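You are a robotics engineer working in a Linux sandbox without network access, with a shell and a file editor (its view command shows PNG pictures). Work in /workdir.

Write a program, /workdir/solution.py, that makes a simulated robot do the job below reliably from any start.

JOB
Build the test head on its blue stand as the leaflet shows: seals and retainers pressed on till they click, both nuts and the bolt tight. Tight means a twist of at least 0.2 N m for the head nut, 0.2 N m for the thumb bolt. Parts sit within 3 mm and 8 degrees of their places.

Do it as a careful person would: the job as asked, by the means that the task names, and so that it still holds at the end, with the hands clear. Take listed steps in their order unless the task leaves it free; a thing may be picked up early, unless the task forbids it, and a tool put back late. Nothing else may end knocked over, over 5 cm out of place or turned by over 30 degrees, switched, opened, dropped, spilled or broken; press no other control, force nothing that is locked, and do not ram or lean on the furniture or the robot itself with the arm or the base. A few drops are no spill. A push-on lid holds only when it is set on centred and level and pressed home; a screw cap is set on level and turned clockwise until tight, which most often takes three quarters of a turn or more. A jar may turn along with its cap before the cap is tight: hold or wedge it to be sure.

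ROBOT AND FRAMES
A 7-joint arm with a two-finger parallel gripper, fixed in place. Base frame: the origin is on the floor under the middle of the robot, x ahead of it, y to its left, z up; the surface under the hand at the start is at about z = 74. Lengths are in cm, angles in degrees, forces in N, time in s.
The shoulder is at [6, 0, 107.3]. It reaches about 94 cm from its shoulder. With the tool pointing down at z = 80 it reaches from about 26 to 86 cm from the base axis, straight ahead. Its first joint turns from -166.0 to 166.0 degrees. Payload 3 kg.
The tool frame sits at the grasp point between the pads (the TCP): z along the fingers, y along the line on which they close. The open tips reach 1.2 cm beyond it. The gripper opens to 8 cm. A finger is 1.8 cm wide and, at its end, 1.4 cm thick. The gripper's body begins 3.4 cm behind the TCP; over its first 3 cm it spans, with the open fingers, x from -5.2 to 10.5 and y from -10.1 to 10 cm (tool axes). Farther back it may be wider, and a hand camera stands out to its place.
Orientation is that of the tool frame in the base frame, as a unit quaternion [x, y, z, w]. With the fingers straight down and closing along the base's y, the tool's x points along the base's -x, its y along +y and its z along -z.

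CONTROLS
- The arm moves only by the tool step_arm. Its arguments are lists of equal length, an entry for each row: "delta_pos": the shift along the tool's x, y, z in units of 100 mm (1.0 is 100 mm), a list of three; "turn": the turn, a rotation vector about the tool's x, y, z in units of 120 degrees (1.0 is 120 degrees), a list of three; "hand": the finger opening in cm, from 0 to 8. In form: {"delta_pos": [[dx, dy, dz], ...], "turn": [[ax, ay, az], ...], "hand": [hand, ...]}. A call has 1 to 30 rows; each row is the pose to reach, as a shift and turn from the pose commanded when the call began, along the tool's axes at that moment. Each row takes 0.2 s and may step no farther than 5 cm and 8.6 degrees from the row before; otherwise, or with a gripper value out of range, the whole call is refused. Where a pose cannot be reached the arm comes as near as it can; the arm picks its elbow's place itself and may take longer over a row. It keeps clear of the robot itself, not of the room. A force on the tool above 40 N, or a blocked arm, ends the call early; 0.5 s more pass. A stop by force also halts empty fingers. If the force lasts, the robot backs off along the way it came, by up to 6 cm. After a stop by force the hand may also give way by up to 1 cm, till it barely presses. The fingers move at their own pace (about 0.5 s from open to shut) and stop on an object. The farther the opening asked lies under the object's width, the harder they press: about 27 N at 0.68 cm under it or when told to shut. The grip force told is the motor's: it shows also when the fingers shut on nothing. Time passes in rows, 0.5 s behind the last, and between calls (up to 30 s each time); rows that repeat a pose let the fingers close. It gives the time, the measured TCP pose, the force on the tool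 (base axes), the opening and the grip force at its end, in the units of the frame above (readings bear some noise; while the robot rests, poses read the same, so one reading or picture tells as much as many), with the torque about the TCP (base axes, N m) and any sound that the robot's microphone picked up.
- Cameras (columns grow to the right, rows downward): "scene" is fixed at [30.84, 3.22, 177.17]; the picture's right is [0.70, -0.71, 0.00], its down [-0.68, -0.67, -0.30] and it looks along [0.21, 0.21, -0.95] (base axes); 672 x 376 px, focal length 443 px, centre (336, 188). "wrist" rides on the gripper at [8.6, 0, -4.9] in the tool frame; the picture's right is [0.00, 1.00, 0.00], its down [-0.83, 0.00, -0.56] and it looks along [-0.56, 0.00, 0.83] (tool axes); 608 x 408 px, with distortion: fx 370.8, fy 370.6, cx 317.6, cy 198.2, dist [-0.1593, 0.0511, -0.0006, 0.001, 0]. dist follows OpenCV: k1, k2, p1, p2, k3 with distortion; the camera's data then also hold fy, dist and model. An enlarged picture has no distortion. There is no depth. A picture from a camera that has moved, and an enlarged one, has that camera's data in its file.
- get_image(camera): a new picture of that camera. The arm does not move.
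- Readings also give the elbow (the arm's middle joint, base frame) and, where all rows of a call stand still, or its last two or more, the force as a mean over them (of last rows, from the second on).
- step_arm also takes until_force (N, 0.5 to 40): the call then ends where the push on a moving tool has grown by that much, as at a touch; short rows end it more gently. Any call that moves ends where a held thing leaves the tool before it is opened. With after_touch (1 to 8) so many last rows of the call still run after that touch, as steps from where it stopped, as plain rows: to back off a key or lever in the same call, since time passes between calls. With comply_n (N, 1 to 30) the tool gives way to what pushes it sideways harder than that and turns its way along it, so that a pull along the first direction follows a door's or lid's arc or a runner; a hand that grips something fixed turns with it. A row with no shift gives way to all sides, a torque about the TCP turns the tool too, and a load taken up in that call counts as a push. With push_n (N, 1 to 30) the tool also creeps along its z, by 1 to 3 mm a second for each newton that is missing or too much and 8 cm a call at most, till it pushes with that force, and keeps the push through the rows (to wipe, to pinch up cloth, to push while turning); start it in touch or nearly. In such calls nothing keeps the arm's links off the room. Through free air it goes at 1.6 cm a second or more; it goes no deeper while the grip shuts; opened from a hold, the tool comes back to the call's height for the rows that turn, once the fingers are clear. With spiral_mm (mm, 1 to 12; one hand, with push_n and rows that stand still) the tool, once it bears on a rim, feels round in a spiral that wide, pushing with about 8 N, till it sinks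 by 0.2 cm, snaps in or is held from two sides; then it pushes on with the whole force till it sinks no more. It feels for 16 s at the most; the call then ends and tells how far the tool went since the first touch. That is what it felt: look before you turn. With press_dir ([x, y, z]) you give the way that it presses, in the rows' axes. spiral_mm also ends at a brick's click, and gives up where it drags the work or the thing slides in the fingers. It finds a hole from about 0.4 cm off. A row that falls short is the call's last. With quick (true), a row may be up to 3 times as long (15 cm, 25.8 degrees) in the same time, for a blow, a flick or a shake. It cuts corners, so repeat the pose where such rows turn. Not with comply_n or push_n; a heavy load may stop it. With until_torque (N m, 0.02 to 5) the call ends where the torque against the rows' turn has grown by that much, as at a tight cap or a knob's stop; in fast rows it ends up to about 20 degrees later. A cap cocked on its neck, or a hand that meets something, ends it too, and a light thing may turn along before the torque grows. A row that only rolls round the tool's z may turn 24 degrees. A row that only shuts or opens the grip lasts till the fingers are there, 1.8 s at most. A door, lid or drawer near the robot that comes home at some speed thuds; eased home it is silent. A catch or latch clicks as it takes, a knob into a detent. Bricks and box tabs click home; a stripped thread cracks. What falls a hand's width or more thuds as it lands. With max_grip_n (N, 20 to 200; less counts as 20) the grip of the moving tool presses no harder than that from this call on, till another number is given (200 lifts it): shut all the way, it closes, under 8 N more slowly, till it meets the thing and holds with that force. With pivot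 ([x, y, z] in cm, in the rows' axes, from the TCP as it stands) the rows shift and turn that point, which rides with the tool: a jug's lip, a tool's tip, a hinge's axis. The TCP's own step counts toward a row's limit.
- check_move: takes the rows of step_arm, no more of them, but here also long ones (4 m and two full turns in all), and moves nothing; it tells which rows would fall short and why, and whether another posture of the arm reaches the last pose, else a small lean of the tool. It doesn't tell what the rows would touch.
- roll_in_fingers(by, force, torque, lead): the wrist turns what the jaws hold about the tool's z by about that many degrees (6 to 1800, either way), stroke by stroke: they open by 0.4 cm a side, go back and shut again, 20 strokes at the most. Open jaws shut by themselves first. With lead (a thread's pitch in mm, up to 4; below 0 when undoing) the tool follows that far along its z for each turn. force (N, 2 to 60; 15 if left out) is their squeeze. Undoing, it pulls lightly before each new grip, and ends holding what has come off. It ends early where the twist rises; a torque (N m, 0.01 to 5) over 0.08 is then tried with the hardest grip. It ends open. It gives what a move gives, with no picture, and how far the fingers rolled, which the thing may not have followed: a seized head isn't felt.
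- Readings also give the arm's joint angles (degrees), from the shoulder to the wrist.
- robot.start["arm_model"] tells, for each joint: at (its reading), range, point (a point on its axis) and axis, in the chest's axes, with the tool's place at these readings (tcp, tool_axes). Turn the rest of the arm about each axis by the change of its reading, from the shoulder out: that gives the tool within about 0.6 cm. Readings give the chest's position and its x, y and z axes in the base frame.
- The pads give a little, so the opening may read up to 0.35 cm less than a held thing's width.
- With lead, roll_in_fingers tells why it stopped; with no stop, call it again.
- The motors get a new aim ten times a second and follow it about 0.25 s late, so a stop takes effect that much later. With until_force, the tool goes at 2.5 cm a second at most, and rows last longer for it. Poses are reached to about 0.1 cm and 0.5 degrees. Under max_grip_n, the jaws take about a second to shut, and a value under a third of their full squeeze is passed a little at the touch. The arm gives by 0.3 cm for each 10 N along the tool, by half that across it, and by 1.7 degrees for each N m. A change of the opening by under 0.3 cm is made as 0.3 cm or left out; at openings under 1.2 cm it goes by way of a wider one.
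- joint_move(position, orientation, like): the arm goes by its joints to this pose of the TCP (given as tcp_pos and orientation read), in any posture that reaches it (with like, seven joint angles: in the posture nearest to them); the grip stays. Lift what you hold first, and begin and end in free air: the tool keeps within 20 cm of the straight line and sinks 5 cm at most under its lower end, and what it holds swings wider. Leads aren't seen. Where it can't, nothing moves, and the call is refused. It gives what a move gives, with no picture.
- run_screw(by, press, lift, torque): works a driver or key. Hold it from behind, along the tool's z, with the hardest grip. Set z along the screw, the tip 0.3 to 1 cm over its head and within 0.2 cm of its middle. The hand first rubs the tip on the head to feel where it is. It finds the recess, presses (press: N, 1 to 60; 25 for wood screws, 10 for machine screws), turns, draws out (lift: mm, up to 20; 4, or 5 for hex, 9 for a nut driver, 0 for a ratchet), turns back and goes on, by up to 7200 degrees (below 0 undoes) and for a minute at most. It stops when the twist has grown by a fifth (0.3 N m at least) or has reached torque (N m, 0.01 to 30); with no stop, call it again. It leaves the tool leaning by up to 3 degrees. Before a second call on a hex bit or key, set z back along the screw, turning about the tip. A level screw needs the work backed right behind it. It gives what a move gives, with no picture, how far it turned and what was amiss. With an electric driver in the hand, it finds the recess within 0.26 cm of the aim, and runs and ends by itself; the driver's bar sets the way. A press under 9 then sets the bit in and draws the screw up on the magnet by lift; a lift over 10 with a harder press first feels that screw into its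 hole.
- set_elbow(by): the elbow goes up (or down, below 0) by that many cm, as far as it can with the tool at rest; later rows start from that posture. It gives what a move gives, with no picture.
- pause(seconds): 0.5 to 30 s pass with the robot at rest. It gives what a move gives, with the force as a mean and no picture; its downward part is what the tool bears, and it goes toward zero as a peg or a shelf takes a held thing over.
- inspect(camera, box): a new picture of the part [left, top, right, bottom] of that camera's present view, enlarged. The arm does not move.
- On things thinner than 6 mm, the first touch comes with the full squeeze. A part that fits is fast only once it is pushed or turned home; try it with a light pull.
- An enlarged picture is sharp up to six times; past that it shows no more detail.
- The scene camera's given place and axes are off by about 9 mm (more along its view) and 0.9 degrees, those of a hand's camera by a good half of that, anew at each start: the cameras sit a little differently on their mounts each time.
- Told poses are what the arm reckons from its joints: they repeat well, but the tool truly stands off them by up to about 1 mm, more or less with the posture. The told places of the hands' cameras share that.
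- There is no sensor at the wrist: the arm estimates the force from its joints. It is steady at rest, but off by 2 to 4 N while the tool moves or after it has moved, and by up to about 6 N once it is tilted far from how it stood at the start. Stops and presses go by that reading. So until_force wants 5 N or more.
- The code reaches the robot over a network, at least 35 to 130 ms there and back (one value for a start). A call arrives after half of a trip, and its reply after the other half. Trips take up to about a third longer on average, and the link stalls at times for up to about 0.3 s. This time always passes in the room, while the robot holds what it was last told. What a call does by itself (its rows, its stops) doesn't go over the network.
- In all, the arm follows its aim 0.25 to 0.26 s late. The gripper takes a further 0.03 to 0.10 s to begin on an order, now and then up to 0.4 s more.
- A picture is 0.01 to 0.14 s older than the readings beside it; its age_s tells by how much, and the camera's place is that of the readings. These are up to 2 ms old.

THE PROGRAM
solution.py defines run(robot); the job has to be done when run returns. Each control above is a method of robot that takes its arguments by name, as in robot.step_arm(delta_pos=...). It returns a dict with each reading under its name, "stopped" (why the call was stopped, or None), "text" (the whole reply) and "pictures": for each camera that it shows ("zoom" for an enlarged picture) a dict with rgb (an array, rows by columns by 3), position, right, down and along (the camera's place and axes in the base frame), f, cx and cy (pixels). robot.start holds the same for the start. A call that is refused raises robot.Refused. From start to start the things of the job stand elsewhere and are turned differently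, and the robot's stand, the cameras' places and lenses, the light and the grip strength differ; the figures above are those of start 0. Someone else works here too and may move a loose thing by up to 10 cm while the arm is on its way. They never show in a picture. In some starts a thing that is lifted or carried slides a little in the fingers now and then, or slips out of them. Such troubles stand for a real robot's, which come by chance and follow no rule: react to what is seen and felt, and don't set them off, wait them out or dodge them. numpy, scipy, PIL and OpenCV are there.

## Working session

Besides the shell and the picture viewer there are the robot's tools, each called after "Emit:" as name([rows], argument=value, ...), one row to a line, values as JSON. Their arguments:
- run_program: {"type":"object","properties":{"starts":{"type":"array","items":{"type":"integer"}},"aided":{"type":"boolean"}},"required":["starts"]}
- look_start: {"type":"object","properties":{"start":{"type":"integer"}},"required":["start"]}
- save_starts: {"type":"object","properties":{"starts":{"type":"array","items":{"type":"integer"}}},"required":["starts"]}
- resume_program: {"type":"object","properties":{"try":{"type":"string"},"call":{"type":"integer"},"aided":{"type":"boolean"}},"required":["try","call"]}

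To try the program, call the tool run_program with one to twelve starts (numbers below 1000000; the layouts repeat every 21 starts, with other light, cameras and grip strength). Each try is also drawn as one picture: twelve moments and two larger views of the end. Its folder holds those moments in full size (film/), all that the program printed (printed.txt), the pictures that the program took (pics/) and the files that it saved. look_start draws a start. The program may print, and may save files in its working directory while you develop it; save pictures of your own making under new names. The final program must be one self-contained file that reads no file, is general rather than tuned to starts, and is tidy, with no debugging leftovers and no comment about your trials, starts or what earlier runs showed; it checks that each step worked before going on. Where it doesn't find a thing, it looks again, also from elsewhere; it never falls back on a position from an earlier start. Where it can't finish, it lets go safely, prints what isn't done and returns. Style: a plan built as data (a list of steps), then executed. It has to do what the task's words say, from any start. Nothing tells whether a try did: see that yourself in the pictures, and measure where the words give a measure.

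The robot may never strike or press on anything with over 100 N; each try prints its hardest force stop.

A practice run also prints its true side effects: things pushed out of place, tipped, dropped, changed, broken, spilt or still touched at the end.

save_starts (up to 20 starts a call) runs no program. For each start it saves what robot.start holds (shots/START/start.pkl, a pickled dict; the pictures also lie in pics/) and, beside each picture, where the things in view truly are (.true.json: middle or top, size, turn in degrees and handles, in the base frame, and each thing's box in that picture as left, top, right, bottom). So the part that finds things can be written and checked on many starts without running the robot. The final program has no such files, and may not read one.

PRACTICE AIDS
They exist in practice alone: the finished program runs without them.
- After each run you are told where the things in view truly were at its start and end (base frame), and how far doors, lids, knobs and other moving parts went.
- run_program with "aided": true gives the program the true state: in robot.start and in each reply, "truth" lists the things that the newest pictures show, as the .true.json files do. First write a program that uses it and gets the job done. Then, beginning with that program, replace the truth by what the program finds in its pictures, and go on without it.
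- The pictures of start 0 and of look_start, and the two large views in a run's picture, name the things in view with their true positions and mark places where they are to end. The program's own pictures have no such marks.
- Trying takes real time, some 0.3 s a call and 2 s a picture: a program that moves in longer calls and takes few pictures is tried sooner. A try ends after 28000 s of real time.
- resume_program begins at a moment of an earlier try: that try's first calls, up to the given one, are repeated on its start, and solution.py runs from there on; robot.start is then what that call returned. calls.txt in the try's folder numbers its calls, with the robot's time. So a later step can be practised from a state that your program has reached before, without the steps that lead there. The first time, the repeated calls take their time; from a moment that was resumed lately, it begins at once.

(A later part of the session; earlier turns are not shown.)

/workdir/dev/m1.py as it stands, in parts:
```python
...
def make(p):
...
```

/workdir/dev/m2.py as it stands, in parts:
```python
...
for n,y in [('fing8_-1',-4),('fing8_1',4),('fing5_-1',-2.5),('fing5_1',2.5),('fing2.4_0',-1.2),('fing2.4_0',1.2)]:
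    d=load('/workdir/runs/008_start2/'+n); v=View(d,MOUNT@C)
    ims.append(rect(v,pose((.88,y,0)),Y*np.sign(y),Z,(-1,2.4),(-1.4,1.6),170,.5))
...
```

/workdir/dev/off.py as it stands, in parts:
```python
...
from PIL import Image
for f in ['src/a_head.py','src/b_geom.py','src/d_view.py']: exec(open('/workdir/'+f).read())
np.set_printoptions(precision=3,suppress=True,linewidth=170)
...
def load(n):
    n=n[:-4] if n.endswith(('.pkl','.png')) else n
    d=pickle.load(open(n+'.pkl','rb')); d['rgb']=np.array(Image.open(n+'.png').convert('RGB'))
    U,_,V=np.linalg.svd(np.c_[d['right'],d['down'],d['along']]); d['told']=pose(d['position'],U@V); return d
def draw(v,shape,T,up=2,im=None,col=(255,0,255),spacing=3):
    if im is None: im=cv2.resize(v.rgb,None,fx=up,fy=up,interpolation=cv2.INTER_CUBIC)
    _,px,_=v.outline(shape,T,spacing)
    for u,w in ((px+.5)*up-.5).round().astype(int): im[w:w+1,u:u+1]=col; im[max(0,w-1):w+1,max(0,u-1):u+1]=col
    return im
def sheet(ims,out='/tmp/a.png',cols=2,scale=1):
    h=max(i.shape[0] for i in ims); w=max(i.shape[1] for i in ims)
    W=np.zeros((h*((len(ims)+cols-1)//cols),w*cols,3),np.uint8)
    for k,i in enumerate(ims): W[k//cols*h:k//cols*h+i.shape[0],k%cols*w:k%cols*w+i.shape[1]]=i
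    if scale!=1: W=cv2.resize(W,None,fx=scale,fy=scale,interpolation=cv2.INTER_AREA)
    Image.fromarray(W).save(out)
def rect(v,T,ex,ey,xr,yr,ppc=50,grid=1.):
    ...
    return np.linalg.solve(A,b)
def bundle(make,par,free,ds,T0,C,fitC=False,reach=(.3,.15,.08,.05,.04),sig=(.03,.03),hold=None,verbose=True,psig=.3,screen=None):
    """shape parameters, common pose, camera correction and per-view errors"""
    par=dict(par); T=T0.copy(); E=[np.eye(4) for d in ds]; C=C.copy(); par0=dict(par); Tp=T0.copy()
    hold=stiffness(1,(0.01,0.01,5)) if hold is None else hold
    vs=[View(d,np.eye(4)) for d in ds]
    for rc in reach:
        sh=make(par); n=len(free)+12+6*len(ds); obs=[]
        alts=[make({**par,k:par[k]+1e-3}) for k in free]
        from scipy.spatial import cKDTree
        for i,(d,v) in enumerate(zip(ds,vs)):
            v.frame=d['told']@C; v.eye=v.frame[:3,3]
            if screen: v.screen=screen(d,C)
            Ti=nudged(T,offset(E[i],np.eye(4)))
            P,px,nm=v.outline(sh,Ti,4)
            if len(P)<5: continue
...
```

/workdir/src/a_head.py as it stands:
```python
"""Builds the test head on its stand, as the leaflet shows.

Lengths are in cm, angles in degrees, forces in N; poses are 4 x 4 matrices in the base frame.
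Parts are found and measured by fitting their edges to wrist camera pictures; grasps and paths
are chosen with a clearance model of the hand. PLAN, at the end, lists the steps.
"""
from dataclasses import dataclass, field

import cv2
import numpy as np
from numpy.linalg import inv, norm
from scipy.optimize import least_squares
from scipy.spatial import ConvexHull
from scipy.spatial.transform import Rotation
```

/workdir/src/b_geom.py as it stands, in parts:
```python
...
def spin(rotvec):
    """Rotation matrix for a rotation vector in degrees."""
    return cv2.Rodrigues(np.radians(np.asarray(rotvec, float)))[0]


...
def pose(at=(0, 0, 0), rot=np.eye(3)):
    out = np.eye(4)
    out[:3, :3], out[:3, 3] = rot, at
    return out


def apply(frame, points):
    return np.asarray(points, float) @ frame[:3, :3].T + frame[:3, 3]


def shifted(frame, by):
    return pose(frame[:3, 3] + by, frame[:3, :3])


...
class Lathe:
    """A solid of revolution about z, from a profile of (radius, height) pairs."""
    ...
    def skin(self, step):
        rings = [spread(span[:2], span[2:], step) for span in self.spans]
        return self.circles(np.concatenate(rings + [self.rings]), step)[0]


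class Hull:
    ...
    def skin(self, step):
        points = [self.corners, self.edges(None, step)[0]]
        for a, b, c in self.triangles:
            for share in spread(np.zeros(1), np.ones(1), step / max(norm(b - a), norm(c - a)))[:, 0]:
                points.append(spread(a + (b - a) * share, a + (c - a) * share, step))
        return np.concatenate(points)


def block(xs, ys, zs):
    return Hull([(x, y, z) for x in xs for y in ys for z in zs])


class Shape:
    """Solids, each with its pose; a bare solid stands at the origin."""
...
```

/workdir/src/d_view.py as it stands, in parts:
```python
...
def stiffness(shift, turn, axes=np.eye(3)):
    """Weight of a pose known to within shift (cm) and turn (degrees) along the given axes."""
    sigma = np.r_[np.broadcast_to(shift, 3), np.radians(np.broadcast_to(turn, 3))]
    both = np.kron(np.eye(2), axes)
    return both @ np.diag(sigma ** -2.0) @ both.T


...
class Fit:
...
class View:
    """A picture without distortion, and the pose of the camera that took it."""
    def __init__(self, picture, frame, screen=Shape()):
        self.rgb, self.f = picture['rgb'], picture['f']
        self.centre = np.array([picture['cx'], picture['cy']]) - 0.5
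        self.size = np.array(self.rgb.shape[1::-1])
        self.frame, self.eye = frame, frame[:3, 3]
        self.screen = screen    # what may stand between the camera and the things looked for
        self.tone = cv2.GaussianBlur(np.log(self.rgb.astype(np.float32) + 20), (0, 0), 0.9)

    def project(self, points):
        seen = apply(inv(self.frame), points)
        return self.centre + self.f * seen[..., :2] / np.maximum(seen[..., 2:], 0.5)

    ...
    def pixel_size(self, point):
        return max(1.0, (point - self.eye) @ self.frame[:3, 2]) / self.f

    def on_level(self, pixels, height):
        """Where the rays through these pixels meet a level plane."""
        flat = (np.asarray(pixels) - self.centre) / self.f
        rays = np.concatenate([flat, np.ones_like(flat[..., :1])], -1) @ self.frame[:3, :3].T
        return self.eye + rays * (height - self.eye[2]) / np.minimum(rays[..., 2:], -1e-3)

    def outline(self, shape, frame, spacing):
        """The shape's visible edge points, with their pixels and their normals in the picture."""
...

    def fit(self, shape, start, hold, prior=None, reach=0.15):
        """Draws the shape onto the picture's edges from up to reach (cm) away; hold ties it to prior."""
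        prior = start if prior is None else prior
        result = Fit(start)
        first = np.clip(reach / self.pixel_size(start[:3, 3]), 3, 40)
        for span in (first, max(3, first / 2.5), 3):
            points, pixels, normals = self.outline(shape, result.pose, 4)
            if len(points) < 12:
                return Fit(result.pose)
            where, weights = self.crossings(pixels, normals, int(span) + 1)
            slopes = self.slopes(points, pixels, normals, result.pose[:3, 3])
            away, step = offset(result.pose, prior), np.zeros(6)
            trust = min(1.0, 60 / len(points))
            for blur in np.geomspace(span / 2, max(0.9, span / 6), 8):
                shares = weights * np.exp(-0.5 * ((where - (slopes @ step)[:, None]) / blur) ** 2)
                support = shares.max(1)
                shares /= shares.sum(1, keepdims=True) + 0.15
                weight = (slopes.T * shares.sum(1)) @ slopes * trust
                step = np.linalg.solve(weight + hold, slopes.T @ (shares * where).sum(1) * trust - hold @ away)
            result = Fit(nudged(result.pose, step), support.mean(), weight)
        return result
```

View /tmp/a.png

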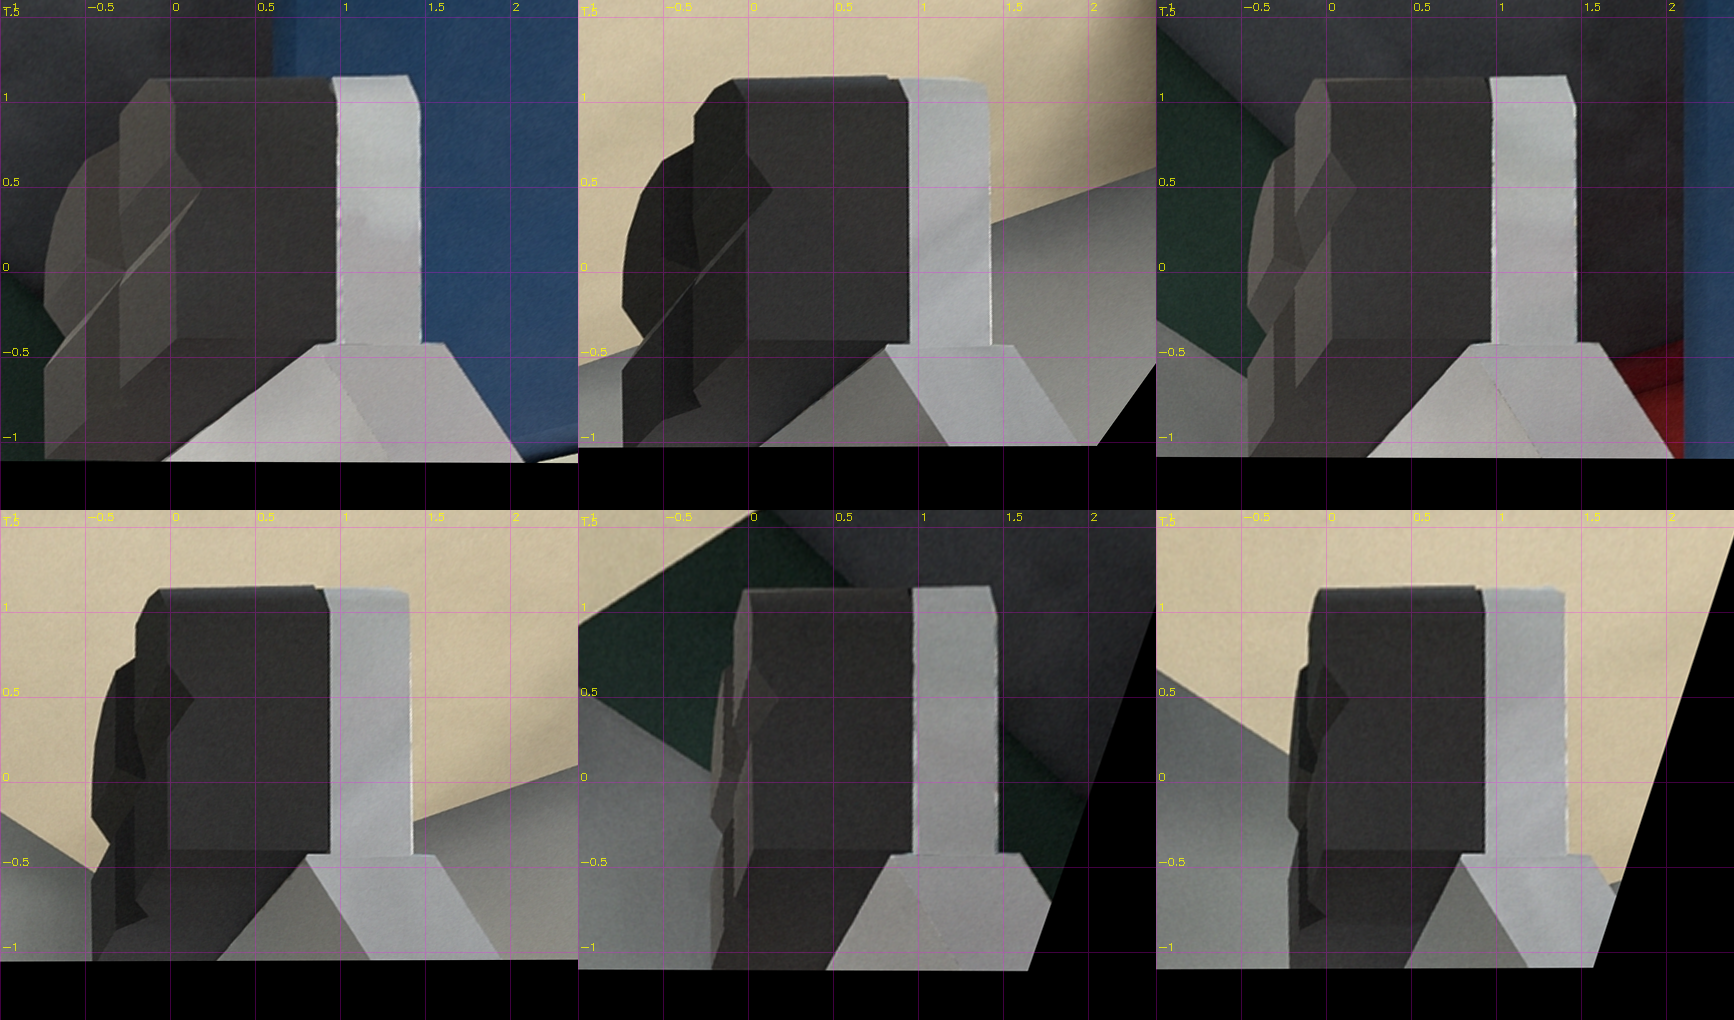

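```bash
cd /workdir; cat > dev/m3.py <<'EOF'
exec(open('/workdir/dev/off.py').read())
_,_,C=pickle.load(open('/workdir/dev/cal2.pkl','rb'))
R5='/workdir/runs/005_start2/';R6='/workdir/runs/006_start2/'
ims=[]
def run(name,make,par,files,at,free=None,rot=np.eye(3),hold=stiffness((1,1,.03),(.01,.01,.01))):
    print('==',name)
    ds=[load(f) for f in files]; T=pose(at,rot)
    par,T,_,V=bundle(make,par,[],ds,T,C,reach=(.3,.2,.1),sig=(.06,.03),hold=hold,verbose=False)
    par,T,_,V=bundle(make,par,free or list(par),ds,T,C,reach=(.12,.08,.05,.04,.03,.02),sig=(.06,.03),hold=hold,psig=.1)
    for v,Ti in V[-2:]:
        c=v.project(apply(Ti,make(par).skin())); lo=np.maximum(0,c.min(0)-15).astype(int); hi=np.minimum(v.size,c.max(0)+15).astype(int)
        up=min(440/(hi-lo)); im=draw(v,make(par),Ti,up,spacing=4)
        ims.append(im[int(lo[1]*up):int(hi[1]*up),int(lo[0]*up):int(hi[0]*up)])
def valve(p): return Shape(Lathe((p['R'],0),(p['R'],p['e']),(.8,.6),(.5,1.05),(p['r'],1.7),(p['r'],p['g0']),(p['r']-.07,p['g0']+.06),(p['r']-.07,p['g1']-.06),(p['r'],p['g1']),(p['r'],p['h']-p['c']),(p['t'],p['h']),(0,p['h'])))
run('valve in',valve,dict(R=1.6,e=.15,r=.35,g0=7.5,g1=7.8,h=9,c=.12,t=.25),[R5+f'bright_intake_valve_{k}' for k in range(3)],(30.9,31.6,74))
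run('valve ex',valve,dict(R=1.35,e=.15,r=.35,g0=7.5,g1=7.8,h=9,c=.12,t=.25),[R5+f'black_exhaust_valve_{k}' for k in range(3)],(46.5,61.1,74))
run('seat',lambda p:Shape(Lathe((p['b'],0),(p['R'],0),(p['R'],p['f']-p['c']),(p['R']-p['c'],p['f']),(p['r'],p['f']),(p['r'],p['h']-p['c2']),(p['r']-p['c2'],p['h']),(p['b2'],p['h']),(p['b'],p['h']-.05),(p['b'],0))),dict(R=1.32,f=.4,c=.05,r=.82,h=.7,c2=.06,b=.6,b2=.66),[R5+f'spring_seat_{k}' for k in range(3)],(62.9,4.9,75.5))
run('seal',lambda p:Shape(Lathe((p['b'],0),(p['R'],0),(p['R'],p['g0']),(p['R']-.05,(p['g0']+p['g1'])/2),(p['R'],p['g1']),(p['R'],p['h']-p['c']),(p['t'],p['h']),(p['b2'],p['h']),(p['b'],p['h']-p['c2']),(p['b'],0))),dict(R=.76,g0=.45,g1=.6,h=1,c=.08,t=.68,b=.38,b2=.5,c2=.12),[R6+f'seal_{k}' for k in range(3)],(74.2,7.4,74.8))
run('ret',lambda p:Shape(Lathe((p['b'],0),(.8,0),(.8,p['f']),(p['R'],p['f']),(p['R'],p['h']-p['c']),(p['R']-p['c'],p['h']),(p['i'],p['h']),(p['i'],p['h']+.005),(p['b'],p['h']+.005),(p['b'],0))),dict(R=1.2,f=.35,h=1,c=.05,i=.55,b=.39),[R6+f'ret_{k}' for k in range(2)],(67.9,22.5,74))
run('nut',lambda p:Shape(Lathe((p['b'],0),(p['r'],0),(p['r'],p['f']),(p['R'],p['f']),(p['R'],p['h']-p['c']),(p['R']-p['c'],p['h']),(p['b2'],p['h']),(p['b'],p['h']-p['c2']),(p['b'],0))),dict(R=1.25,r=.8,f=.5,h=1.5,c=.06,b=.42,b2=.52,c2=.1),[R6+f'nut_{k}' for k in range(3)],(56.7,48.2,74))
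run('cap',lambda p:Shape(Lathe((p['R'],0),(p['R'],p['g0']),(p['R']-.05,(p['g0']+p['g1'])/2),(p['R'],p['g1']),(p['R'],p['h']-p['c']),(p['t'],p['h']),(0,p['h']))),dict(R=.65,g0=.55,g1=.68,h=1,c=.1,t=.55),[R5+'lash_cap_2'],(80.5,-19.1,74))
rot=spin(Z*-1)@spin(Y*96)
run('bolt',lambda p:Shape(Lathe((0,0),(p['R']-.08,0),(p['R'],.08),(p['R'],p['k']-.08),(p['R']-.08,p['k']),(p['r'],p['k']),(p['r'],p['m']-.08),(p['r']-.08,p['m']),(p['s'],p['m']),(p['s'],p['h']-.15),(p['s']-.12,p['h']),(0,p['h']))),dict(R=1.27,k=1.1,r=.75,m=1.75,s=.35,h=9.9),[R6+f'bolt_{k}' for k in range(3)],np.array([67.3,31.4,74.9])-rot@Z*4.95,rot=rot,hold=stiffness(.3,(.01,2,3)))
sheet(ims,cols=4)
EOF
python3 dev/m3.py | grep -v '^E\|^ \['
```

```text
== valve in
{'R': '1.598~0.005', 'e': '0.055~0.021', 'r': '0.346~0.003', 'g0': '7.448~0.027', 'g1': '7.654~0.029', 'h': '8.877~0.025', 'c': '0.113~0.022', 't': '0.250~0.008'}
T [30.849 31.532 73.96 ] [-0.004 -0.005  0.   ] C [ 0.088 -0.324  0.659] [-0.254 -0.662  0.221] [0.038 0.038 0.029 0.    0.    0.    0.    0.    0.    0.    0.    0.   ]
score [0.743 0.816 0.802]
== valve ex
{'R': '1.338~0.005', 'e': '0.162~0.017', 'r': '0.336~0.003', 'g0': '7.607~0.025', 'g1': '7.625~0.024', 'h': '8.960~0.022', 'c': '0.114~0.020', 't': '0.256~0.011'}
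T [46.483 61.016 73.937] [-0.002 -0.003  0.   ] C [ 0.088 -0.324  0.659] [-0.254 -0.662  0.221] [0.039 0.042 0.029 0.    0.    0.    0.    0.    0.    0.    0.    0.   ]
score [0.801 0.837 0.844]
== seat
{'R': '1.332~0.003', 'f': '0.350~0.004', 'c': '0.054~0.001', 'r': '0.835~0.002', 'h': '0.656~0.004', 'c2': '0.082~0.002', 'b': '0.668~0.003', 'b2': '0.668~0.002'}
T [62.776  4.889 75.561] [ 0.001 -0.001  0.   ] C [ 0.088 -0.324  0.659] [-0.254 -0.662  0.221] [0.043 0.035 0.027 0.    0.    0.    0.    0.    0.    0.    0.    0.   ]
score [0.917 0.774 0.723]
== seal
{'R': '0.779~0.002', 'g0': '0.480~0.005', 'g1': '0.548~0.004', 'h': '0.870~0.004', 'c': '0.106~0.003', 't': '0.676~0.003', 'b': '0.332~0.002', 'b2': '0.484~0.003', 'c2': '0.080~0.004'}
T [74.259  7.447 74.759] [-0.001  0.001 -0.   ] C [ 0.088 -0.324  0.659] [-0.254 -0.662  0.221] [0.05  0.035 0.027 0.    0.    0.    0.    0.    0.    0.    0.    0.   ]
score [0.211 0.336 0.582]
== ret
{'R': '1.236~0.002', 'f': '0.203~0.009', 'h': '0.799~0.008', 'c': '0.060~0.001', 'i': '0.574~0.002', 'b': '0.398~0.002'}
T [67.711 22.397 74.188] [ 0.001 -0.006  0.   ] C [ 0.088 -0.324  0.659] [-0.254 -0.662  0.221] [0.045 0.043 0.027 0.    0.    0.    0.    0.    0.    0.    0.    0.   ]
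score [0.228 0.805]
== nut
{'R': '1.280~0.003', 'r': '0.844~0.006', 'f': '0.499~0.005', 'h': '1.435~0.005', 'c': '0.058~0.001', 'b': '0.348~0.002', 'b2': '0.520~0.100', 'c2': '0.001~0.004'}
T [56.543 48.074 74.121] [ 0.01  -0.014 -0.   ] C [ 0.088 -0.324  0.659] [-0.254 -0.662  0.221] [0.04  0.038 0.026 0.    0.    0.    0.    0.    0.    0.    0.    0.   ]
score [0.77  0.662 0.681]
== cap
{'R': '0.648~0.004', 'g0': '0.588~0.015', 'g1': '0.594~0.015', 'h': '1.017~0.009', 'c': '0.105~0.007', 't': '0.551~0.005'}
T [ 80.529 -19.18   74.02 ] [-0. -0.  0.] C [ 0.088 -0.324  0.659] [-0.254 -0.662  0.221] [0.127 0.066 0.03  0.    0.    0.    0.    0.    0.    0.    0.    0.   ]
score [0.876]
== bolt
{'R': '1.252~0.007', 'k': '1.074~0.009', 'r': '0.794~0.013', 'm': '1.784~0.012', 's': '0.361~0.004', 'h': '9.946~0.037'}
T [62.335 31.499 75.517] [ 1.125 95.386 -1.004] C [ 0.088 -0.324  0.659] [-0.254 -0.662  0.221] [0.037 0.04  0.07  0.    0.002 0.001 0.    0.    0.    0.    0.    0.   ]
score [0.06  0.071 0.031]
```

View /tmp/a.png

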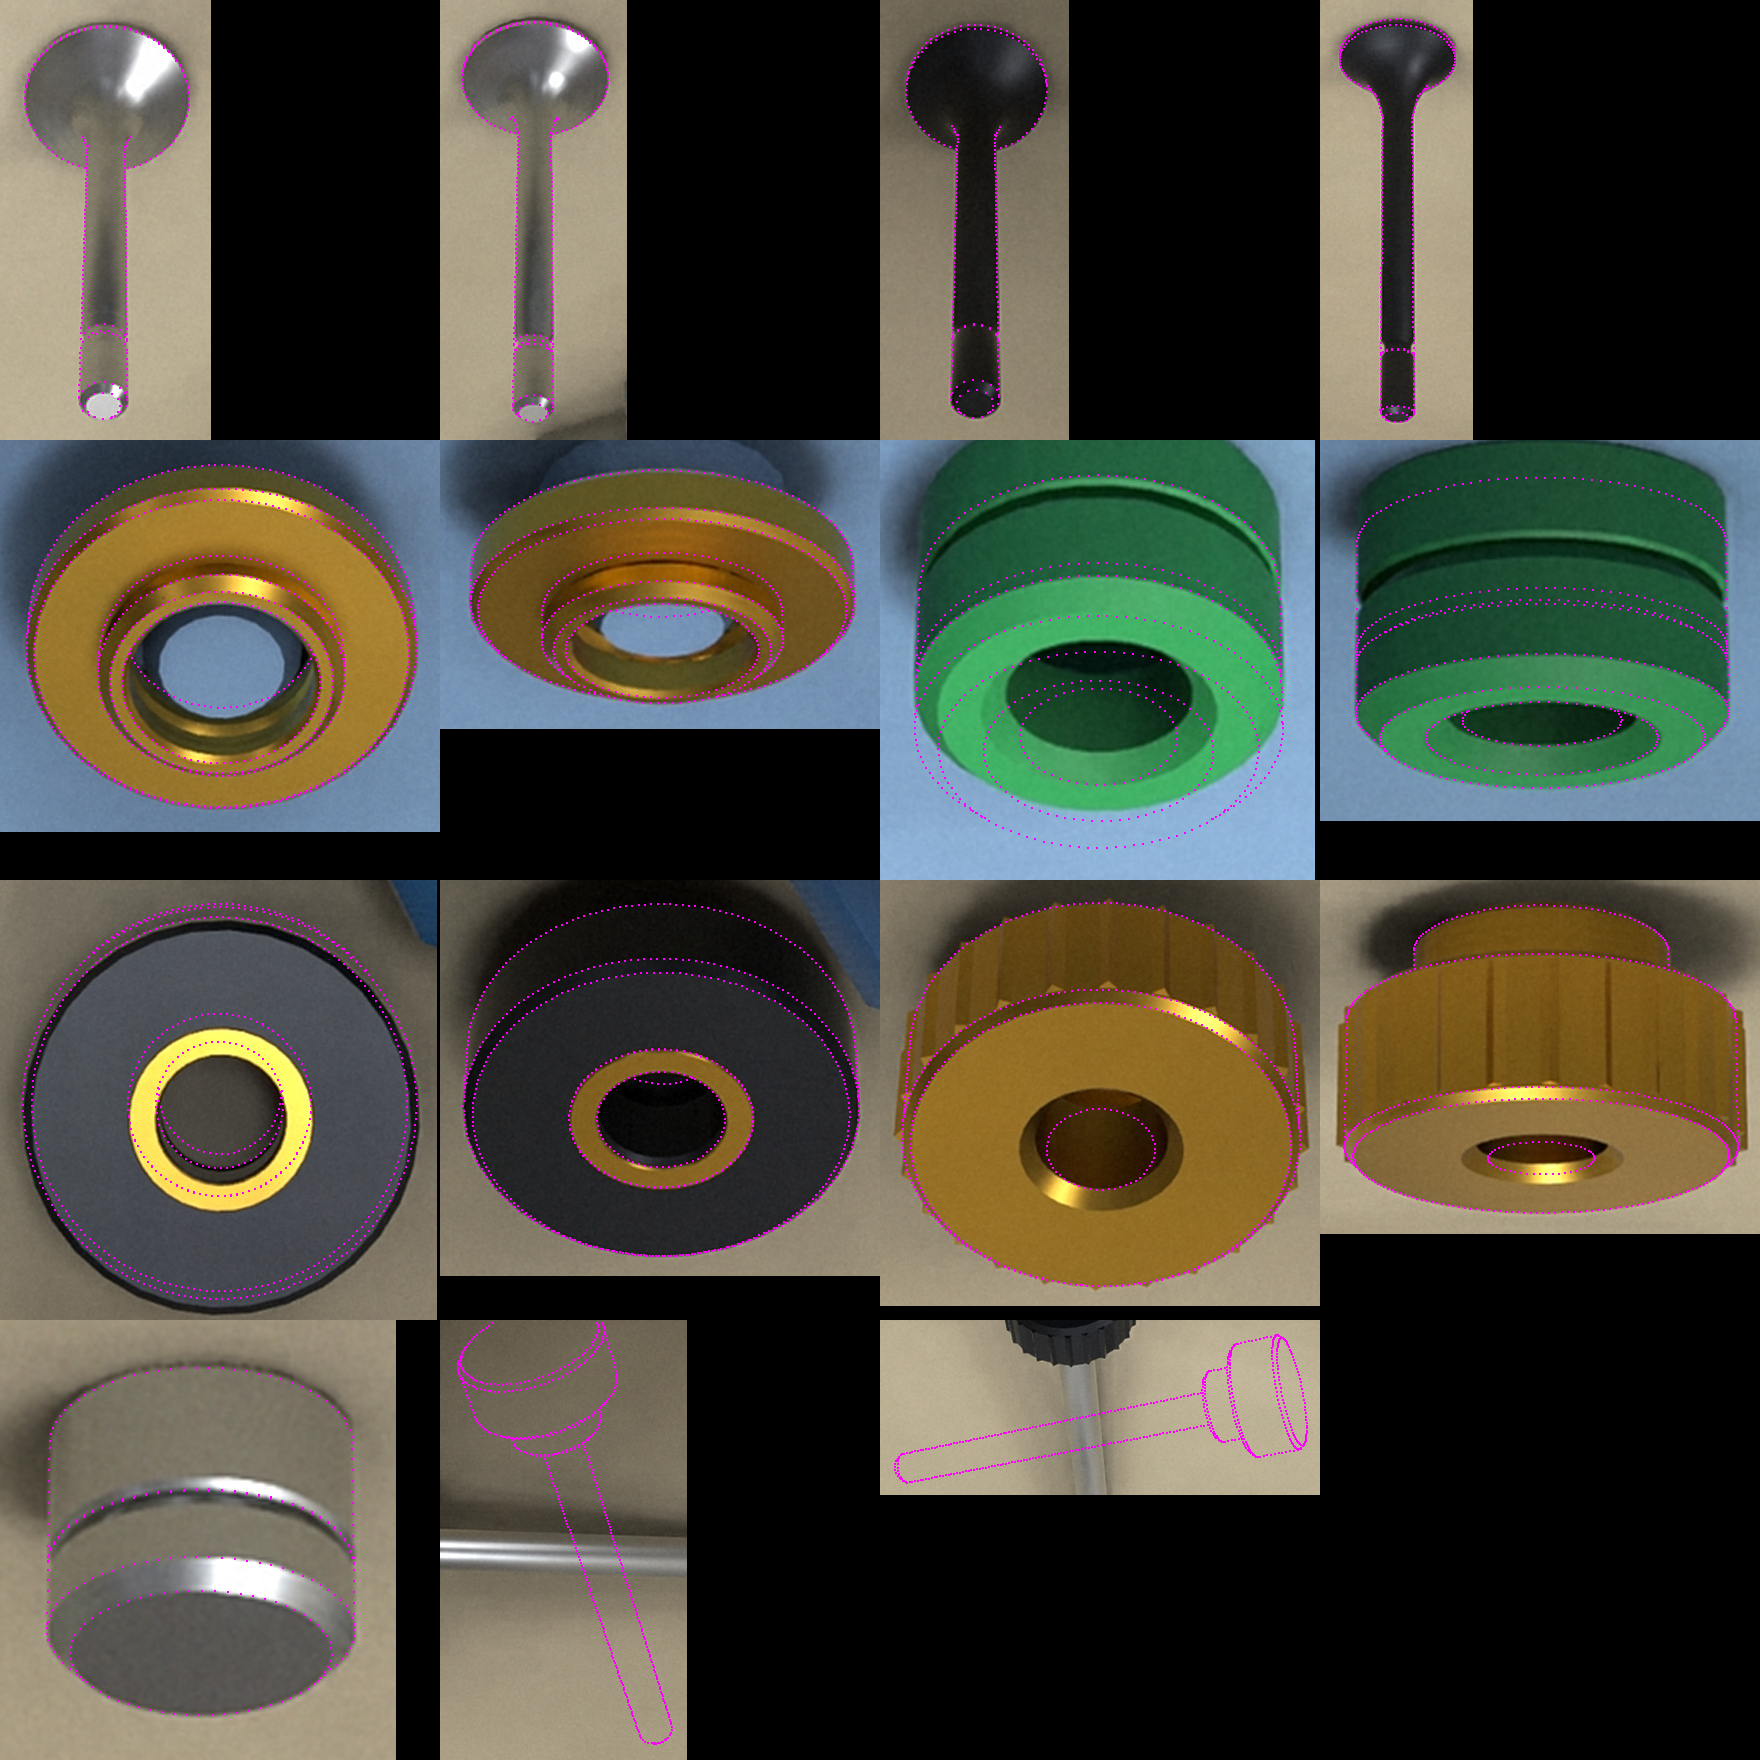

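```bash
cd /workdir; python3 - <<'EOF'
s=open('src/d_view.py').read()
s=s.replace('''    def fit(self, shape''','''    def edge_maps(self, cell):
        """For eight directions, how clearly an edge runs through each cell of so many pixels."""
        if cell not in self.maps:
            gx, gy = (cv2.Sobel(self.tone, -1, dx, 1 - dx, scale=1 / 8) for dx in (1, 0))
            xx, xy, yy = (cv2.blur((a * b).sum(2), (3, 3)) for a, b in ((gx, gx), (gx, gy), (gy, gy)))
            maps = []
            for turn in np.arange(8) * np.pi / 8:
                cos, sin = float(np.cos(turn)), float(np.sin(turn))
                share = ((cos * cos * xx + 2 * cos * sin * xy + sin * sin * yy) / (xx + yy + 0.013 ** 2)) ** 2
                pooled = cv2.dilate(share, np.ones((cell | 1, cell | 1)))[::cell, ::cell]
                maps.append(cv2.GaussianBlur(pooled, (0, 0), 0.6))
            self.maps[cell] = np.array(maps)
        return self.maps[cell]

    def seek(self, shape, guesses, radius, grain, level=False):
        """Slides each guess over the picture, by up to radius (cm), to where its edges match best."""
        size = self.pixel_size(guesses[0][:3, 3])
        cell = max(1, round(grain / size))
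        span = int(radius / size / cell) + 1
        maps = np.pad(self.edge_maps(cell), ((0, 0), (span, span + 1), (span, span + 1)))
        windows = np.lib.stride_tricks.sliding_window_view(maps, (2 * span + 1,) * 2, (1, 2))
        found = []
        for guess in guesses:
            points, pixels, normals = self.outline(shape, guess, max(4, 2 * cell))
            if len(points) < 8:
                continue
            column, row = np.round(pixels / cell).astype(int).T
            way = np.round(np.arctan2(normals[:, 1], normals[:, 0]) * 8 / np.pi).astype(int) % 8
            scores = windows[way, row, column].mean(0)
            slide = (np.array(np.unravel_index(scores.argmax(), scores.shape))[::-1] - span) * cell
            middle = points.mean(0)
            if level:
                move = self.on_level(self.project(middle) + slide, middle[2]) - middle
            else:
                move = self.frame[:3, :2] @ slide * self.pixel_size(middle)
            found.append(Fit(shifted(guess, move), float(scores.max())))
        return sorted(found, key=lambda fit: -fit.score)

    def fit(self, shape''')
s=s.replace('''(0, 0), 0.9)

    def project''','''(0, 0), 0.9)
        self.maps = {}

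    def project''')
open('src/d_view.py','w').write(s)
s=open('dev/off.py').read()
s=s.replace("psig=.3,screen=None):","psig=.3,screen=None,seek=0):")
s=s.replace("    for rc in reach:\n","""    if seek:
        for i,(d,v) in enumerate(zip(ds,vs)):
            v.frame=d['told']@C; v.eye=v.frame[:3,3]
            E[i]=pose(v.seek(make(par),[T],seek,seek/15)[0].pose[:3,3]-T[:3,3])
    for rc in reach:
""")
open('dev/off.py','w').write(s)
s=open('dev/m3.py').read()
s=s.replace("    par,T,_,V=bundle(make,par,[],ds,T,C,reach=(.3,.2,.1),sig=(.06,.03),hold=hold,verbose=False)\n","")
s=s.replace("reach=(.12,.08,.05,.04,.03,.02),sig=(.06,.03),hold=hold,psig=.1)","reach=(.06,.05,.04,.03,.02,.02),sig=(.06,.03),hold=hold,psig=.1,seek=.4)")
s=s.replace("dict(R=.76,g0=.45,g1=.6,h=1,c=.08,t=.68,b=.38,b2=.5,c2=.12)","dict(R=.78,g0=.42,g1=.58,h=1,c=.1,t=.68,b=.39,b2=.49,c2=.15)")
s=s.replace("R=1.2,f=.35,h=1,c=.05,i=.55,b=.39","R=1.235,f=.4,h=1,c=.06,i=.575,b=.39")
s=s.replace("R=1.25,r=.8,f=.5,h=1.5,c=.06,b=.42,b2=.52,c2=.1","R=1.28,r=.85,f=.5,h=1.45,c=.06,b=.43,b2=.53,c2=.1")
s=s.replace("rot=spin(Z*-1)@spin(Y*96)","rot=spin(Z*89)@spin(Y*96)").replace("g0=7.5,g1=7.8","g0=7.45,g1=7.75")
open('dev/m3.py','w').write(s)
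EOF
python3 dev/m3.py | grep -v '^E\|^ \[' | cut -c1-220 | sed 's/ C \[.*//'
```

```text
== valve in
{'R': '1.589~0.005', 'e': '0.248~0.019', 'r': '0.343~0.003', 'g0': '7.365~0.026', 'g1': '7.746~0.029', 'h': '8.990~0.024', 'c': '0.111~0.022', 't': '0.248~0.008'}
T [30.776 31.46  73.991] [-0.002 -0.001 -0.   ]
score [0.654 0.721 0.734]
== valve ex
{'R': '1.335~0.005', 'e': '0.165~0.017', 'r': '0.336~0.003', 'g0': '7.367~0.022', 'g1': '7.616~0.023', 'h': '8.948~0.022', 'c': '0.114~0.020', 't': '0.255~0.011'}
T [46.467 60.994 73.988] [-0.001 -0.002  0.   ]
score [0.784 0.82  0.827]
== seat
{'R': '1.338~0.002', 'f': '0.351~0.004', 'c': '0.055~0.002', 'r': '0.836~0.002', 'h': '0.656~0.004', 'c2': '0.080~0.002', 'b': '0.675~0.002', 'b2': '0.670~0.002'}
T [62.82   4.892 75.502] [-0.  0. -0.]
score [0.925 0.768 0.722]
== seal
{'R': '0.771~0.002', 'g0': '0.454~0.004', 'g1': '0.514~0.004', 'h': '1.037~0.004', 'c': '0.105~0.003', 't': '0.672~0.002', 'b': '0.389~0.002', 'b2': '0.490~0.002', 'c2': '0.102~0.003'}
T [73.953  7.408 74.793] [ 0.  0. -0.]
score [0.747 0.838 0.816]
== ret
{'R': '1.240~0.004', 'f': '0.380~0.030', 'h': '0.979~0.029', 'c': '0.057~0.002', 'i': '0.573~0.002', 'b': '0.407~0.002'}
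T [67.78  22.423 74.004] [-0.    -0.001 -0.   ]
score [0.897 0.785]
== nut
{'R': '1.289~0.003', 'r': '0.852~0.006', 'f': '0.500~0.005', 'h': '1.443~0.005', 'c': '0.059~0.001', 'b': '0.435~0.002', 'b2': '0.531~0.002', 'c2': '0.108~0.003'}
T [56.607 48.128 74.004] [-0.001 -0.001  0.   ]
score [0.893 0.735 0.775]
== cap
{'R': '0.648~0.005', 'g0': '0.589~0.008', 'g1': '0.651~0.008', 'h': '1.019~0.009', 'c': '0.106~0.007', 't': '0.551~0.005'}
T [ 80.559 -19.187  74.001] [ 0. -0. -0.]
score [0.869]
== bolt
{'R': '1.306~0.006', 'k': '1.111~0.007', 'r': '0.835~0.010', 'm': '1.720~0.009', 's': '0.376~0.003', 'h': '9.917~0.033'}
T [66.85  26.533 75.093] [-72.314  74.641  65.318]
score [0.185 0.219 0.178]
```

View /tmp/a.png

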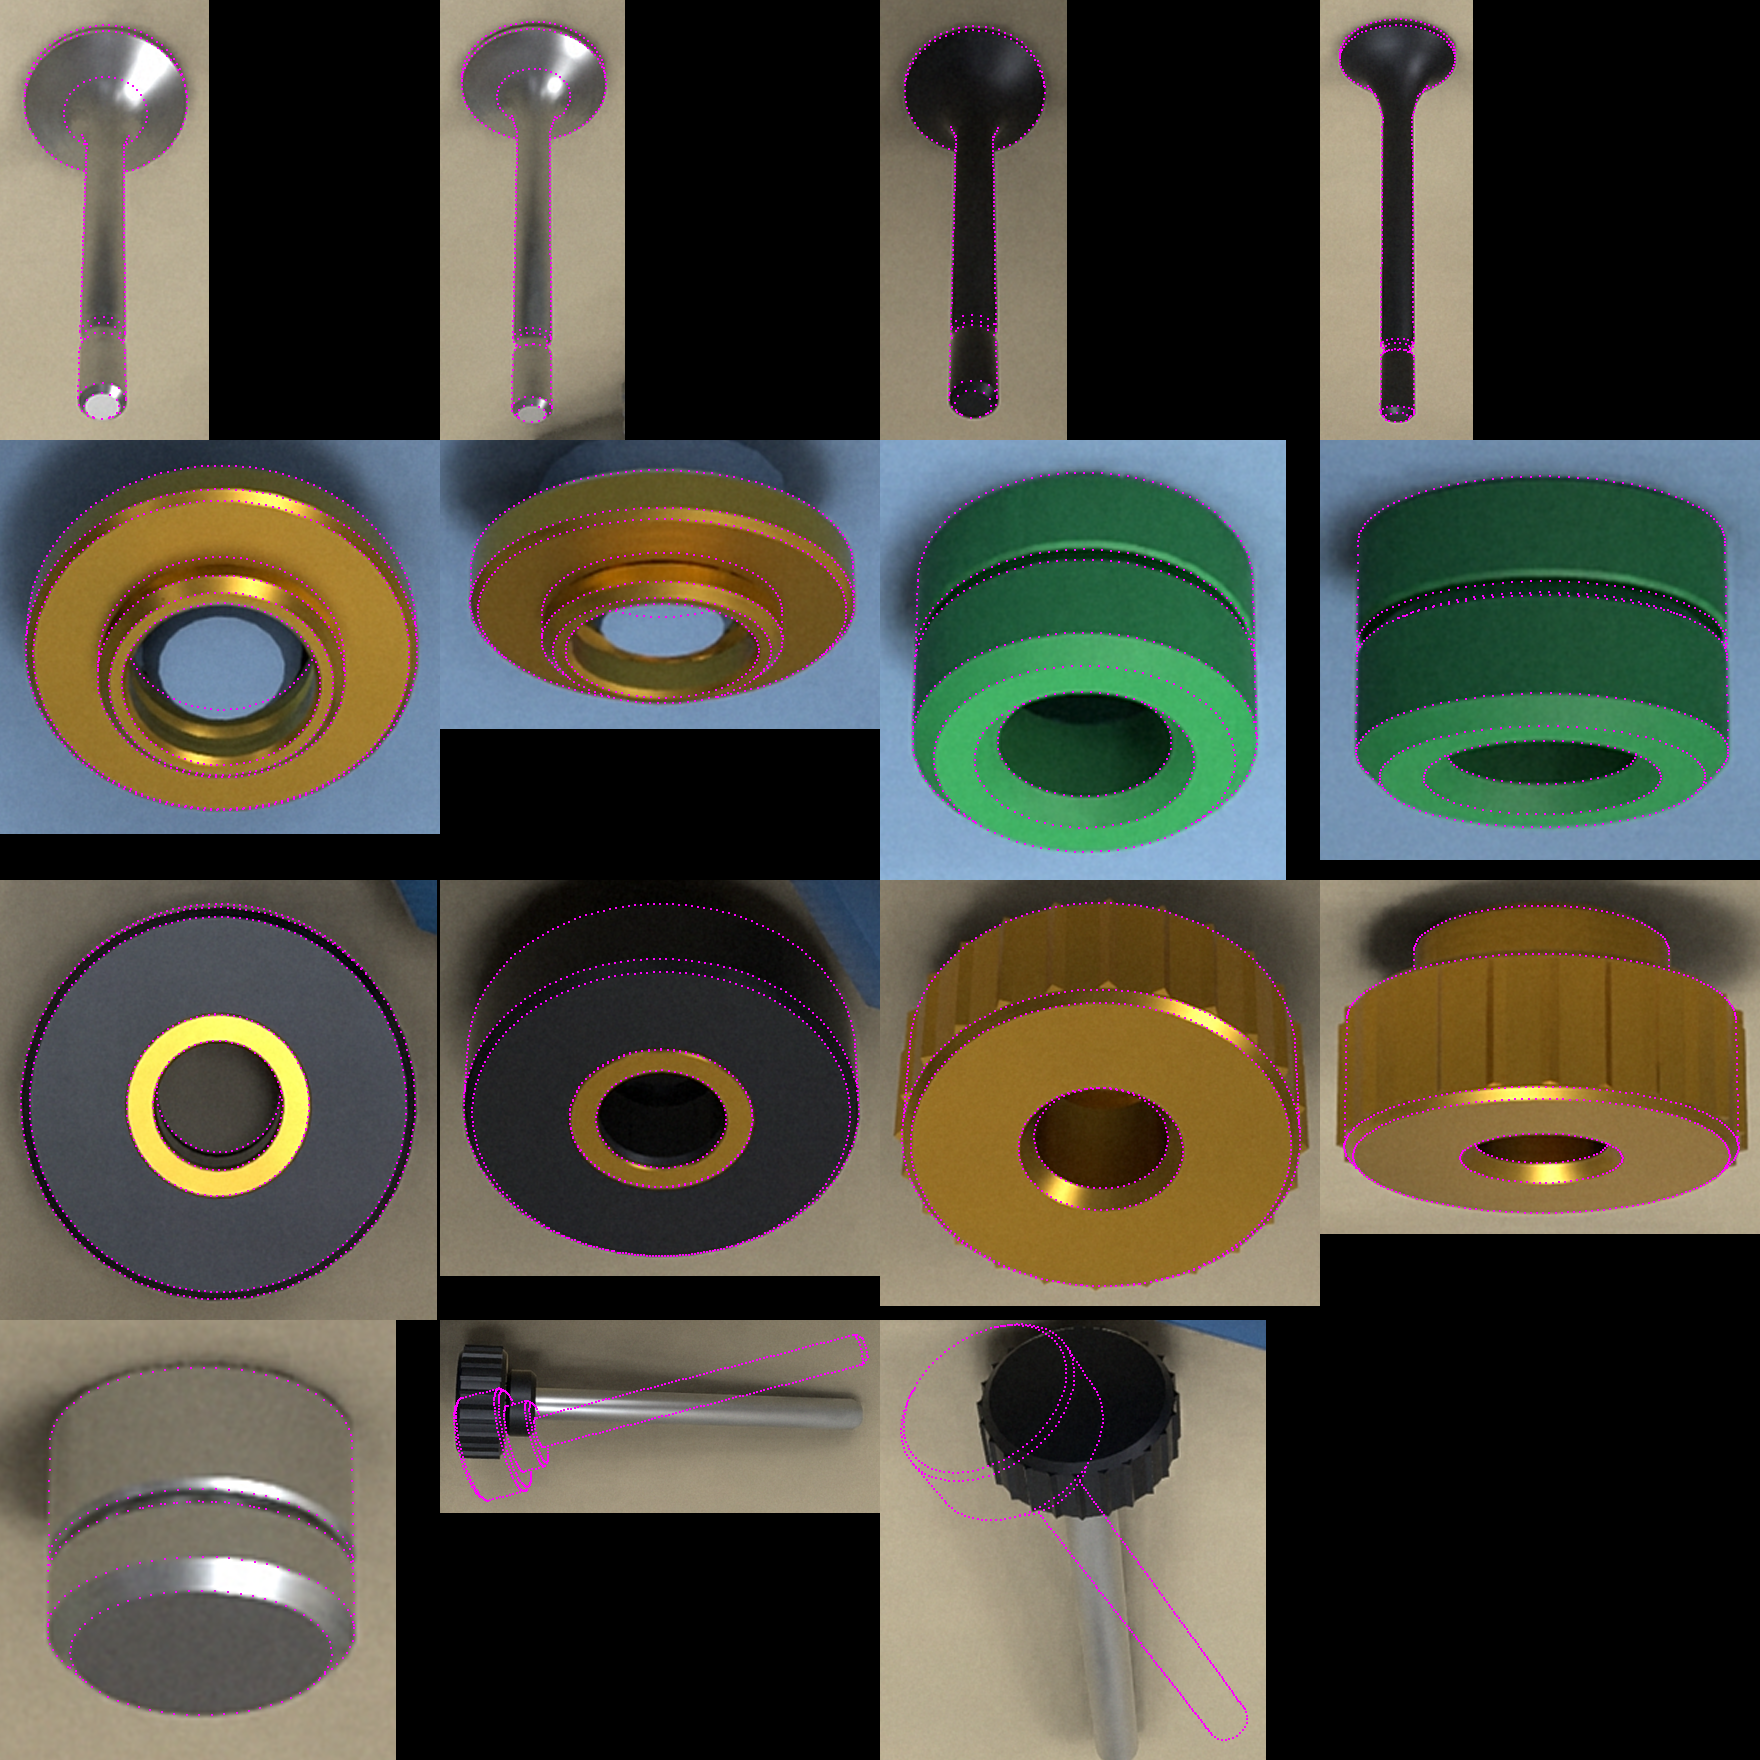

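```bash
cd /workdir; cat > dev/m4.py <<'EOF'
src=open('/workdir/dev/m3.py').read(); exec(src[:src.index('def valve')].replace('440/','880/').replace('V[-2:]','V[-nshow:]').replace('.06,.05,.04,.03,.02,.02','.15,.1,.08,.05,.04,.04'))
R8='/workdir/runs/008_start2/'
nshow=2
def head(p):
    S=[block((-p['bx'],p['bx']),(-p['by'],p['by']),(0,p['bz'])),(Lathe((p['hr'],p['bz']),(p['hr']-.01,p['bz'])),pose((0,p['dy'],0)))]
    for s in (-1,1):
        S+=[block((s*p['bx'],s*p['ex']),(-p['ey'],p['ey']),(0,p['ez'])),(Lathe((p['er'],p['ez']),(p['er']-.01,p['ez'])),pose((s*p['sx'],0,0))),
            (Lathe((p['gr'],p['bz']),(p['gr'],p['gz']-.06),(p['gr']-.06,p['gz']),(p['gi'],p['gz']),(p['gi'],p['gz']-1)),pose((s*p['vx'],p['vy'],0))),
            (Lathe((p['dr'],p['bz']),(p['dr'],p['dz']-.2),(p['dt'],p['dz']),(0,p['dz'])),pose((s*p['dx'],p['dy'],0)))]
    return Shape(*S)
run('head',head,dict(bx=4.7,by=2.8,bz=3.5,hr=.55,dy=1.8,ex=8.1,ey=1.5,ez=2.2,er=.46,sx=6.6,gr=.6,gz=4.75,gi=.41,vx=2.1,vy=-.9,dr=.3,dz=4.3,dt=.18,dx=1.55),[R5+f'cylinder_head_{k}' for k in range(3)]+[R8+f'hd0{k}' for k in (1,0,3)],(33.3,45.2,74),rot=spin(Z*-17),hold=stiffness((1,1,.03),(.01,.01,2)))
nshow=1
rot=spin(Z*68)@spin(Y*96)
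ds=[load(R6+f'bolt_{k}') for k in range(3)]
bolt=lambda p:Shape(Lathe((0,0),(p['R']-.08,0),(p['R'],.08),(p['R'],p['k']-.08),(p['R']-.08,p['k']),(p['r'],p['k']),(p['r'],p['m']-.08),(p['r']-.08,p['m']),(p['s'],p['m']),(p['s'],p['h']-.15),(p['s']-.12,p['h']),(0,p['h'])))
bp=dict(R=1.27,k=1.1,r=.75,m=1.75,s=.35,h=9.9)
v=View(ds[1],ds[1]['told']@C); G=[pose((67.3,31.4,74.9),spin(Z*a)@spin(Y*96))@pose(-Z*4.95) for a in range(40,110)]
f=v.seek(bolt(bp),G,.5,.04)[0]; print(f.score,f.pose[:3,2])
run('bolt',bolt,bp,[R6+f'bolt_{k}' for k in (0,2,1)],f.pose[:3,3],rot=f.pose[:3,:3],hold=stiffness(.3,(1,1,3)))
sheet(ims,cols=2)
ims=[]
for k,(ex,ey,o) in zip((1,5,4,0),[(Y,Z,(-3.1,0,0)),(X,Y,(0,0,7.4)),(X,Z,(0,-.95,0)),(X,Y,(0,0,7.4))]):
    d=load(R6+f'carrier_{k}'); v=View(d,d['told']@C)
    T=pose((81,-3.8,74.8),spin(Z*8))
    ims.append(rect(v,T@pose(o),ex,ey,(-4,4),(-4,4) if ey is Y else (-.3,7.7),80,1))
sheet(ims,'/tmp/b.png',cols=2)
EOF
python3 dev/m4.py | grep -v '^E\|^ \[' | sed 's/ C \[.*//'
```

```text
== head
{'bx': '4.546~0.007', 'by': '2.724~0.005', 'bz': '3.632~0.008', 'hr': '0.539~0.005', 'dy': '1.712~0.006', 'ex': '8.004~0.012', 'ey': '1.435~0.004', 'ez': '2.037~0.008', 'er': '0.450~0.003', 'sx': '6.557~0.011', 'gr': '0.567~0.002', 'gz': '4.760~0.011', 'gi': '0.391~0.004', 'vx': '2.088~0.004', 'vy': '-0.874~0.004', 'dr': '0.297~0.004', 'dz': '4.510~0.014', 'dt': '0.185~0.007', 'dx': '1.487~0.005'}
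T [33.226 45.044 73.967] [  0.005   0.002 -16.675]
score [0.79  0.716 0.677 0.797 0.749 0.633]
0.8747161030769348 [ 0.373  0.922 -0.105]
== bolt
{'R': '1.264~0.005', 'k': '1.070~0.005', 'r': '0.768~0.008', 'm': '1.758~0.007', 's': '0.386~0.002', 'h': '9.813~0.033'}
T [65.403 26.783 75.287] [-56.47   83.013  51.074]
score [0.709 0.631 0.678]
```

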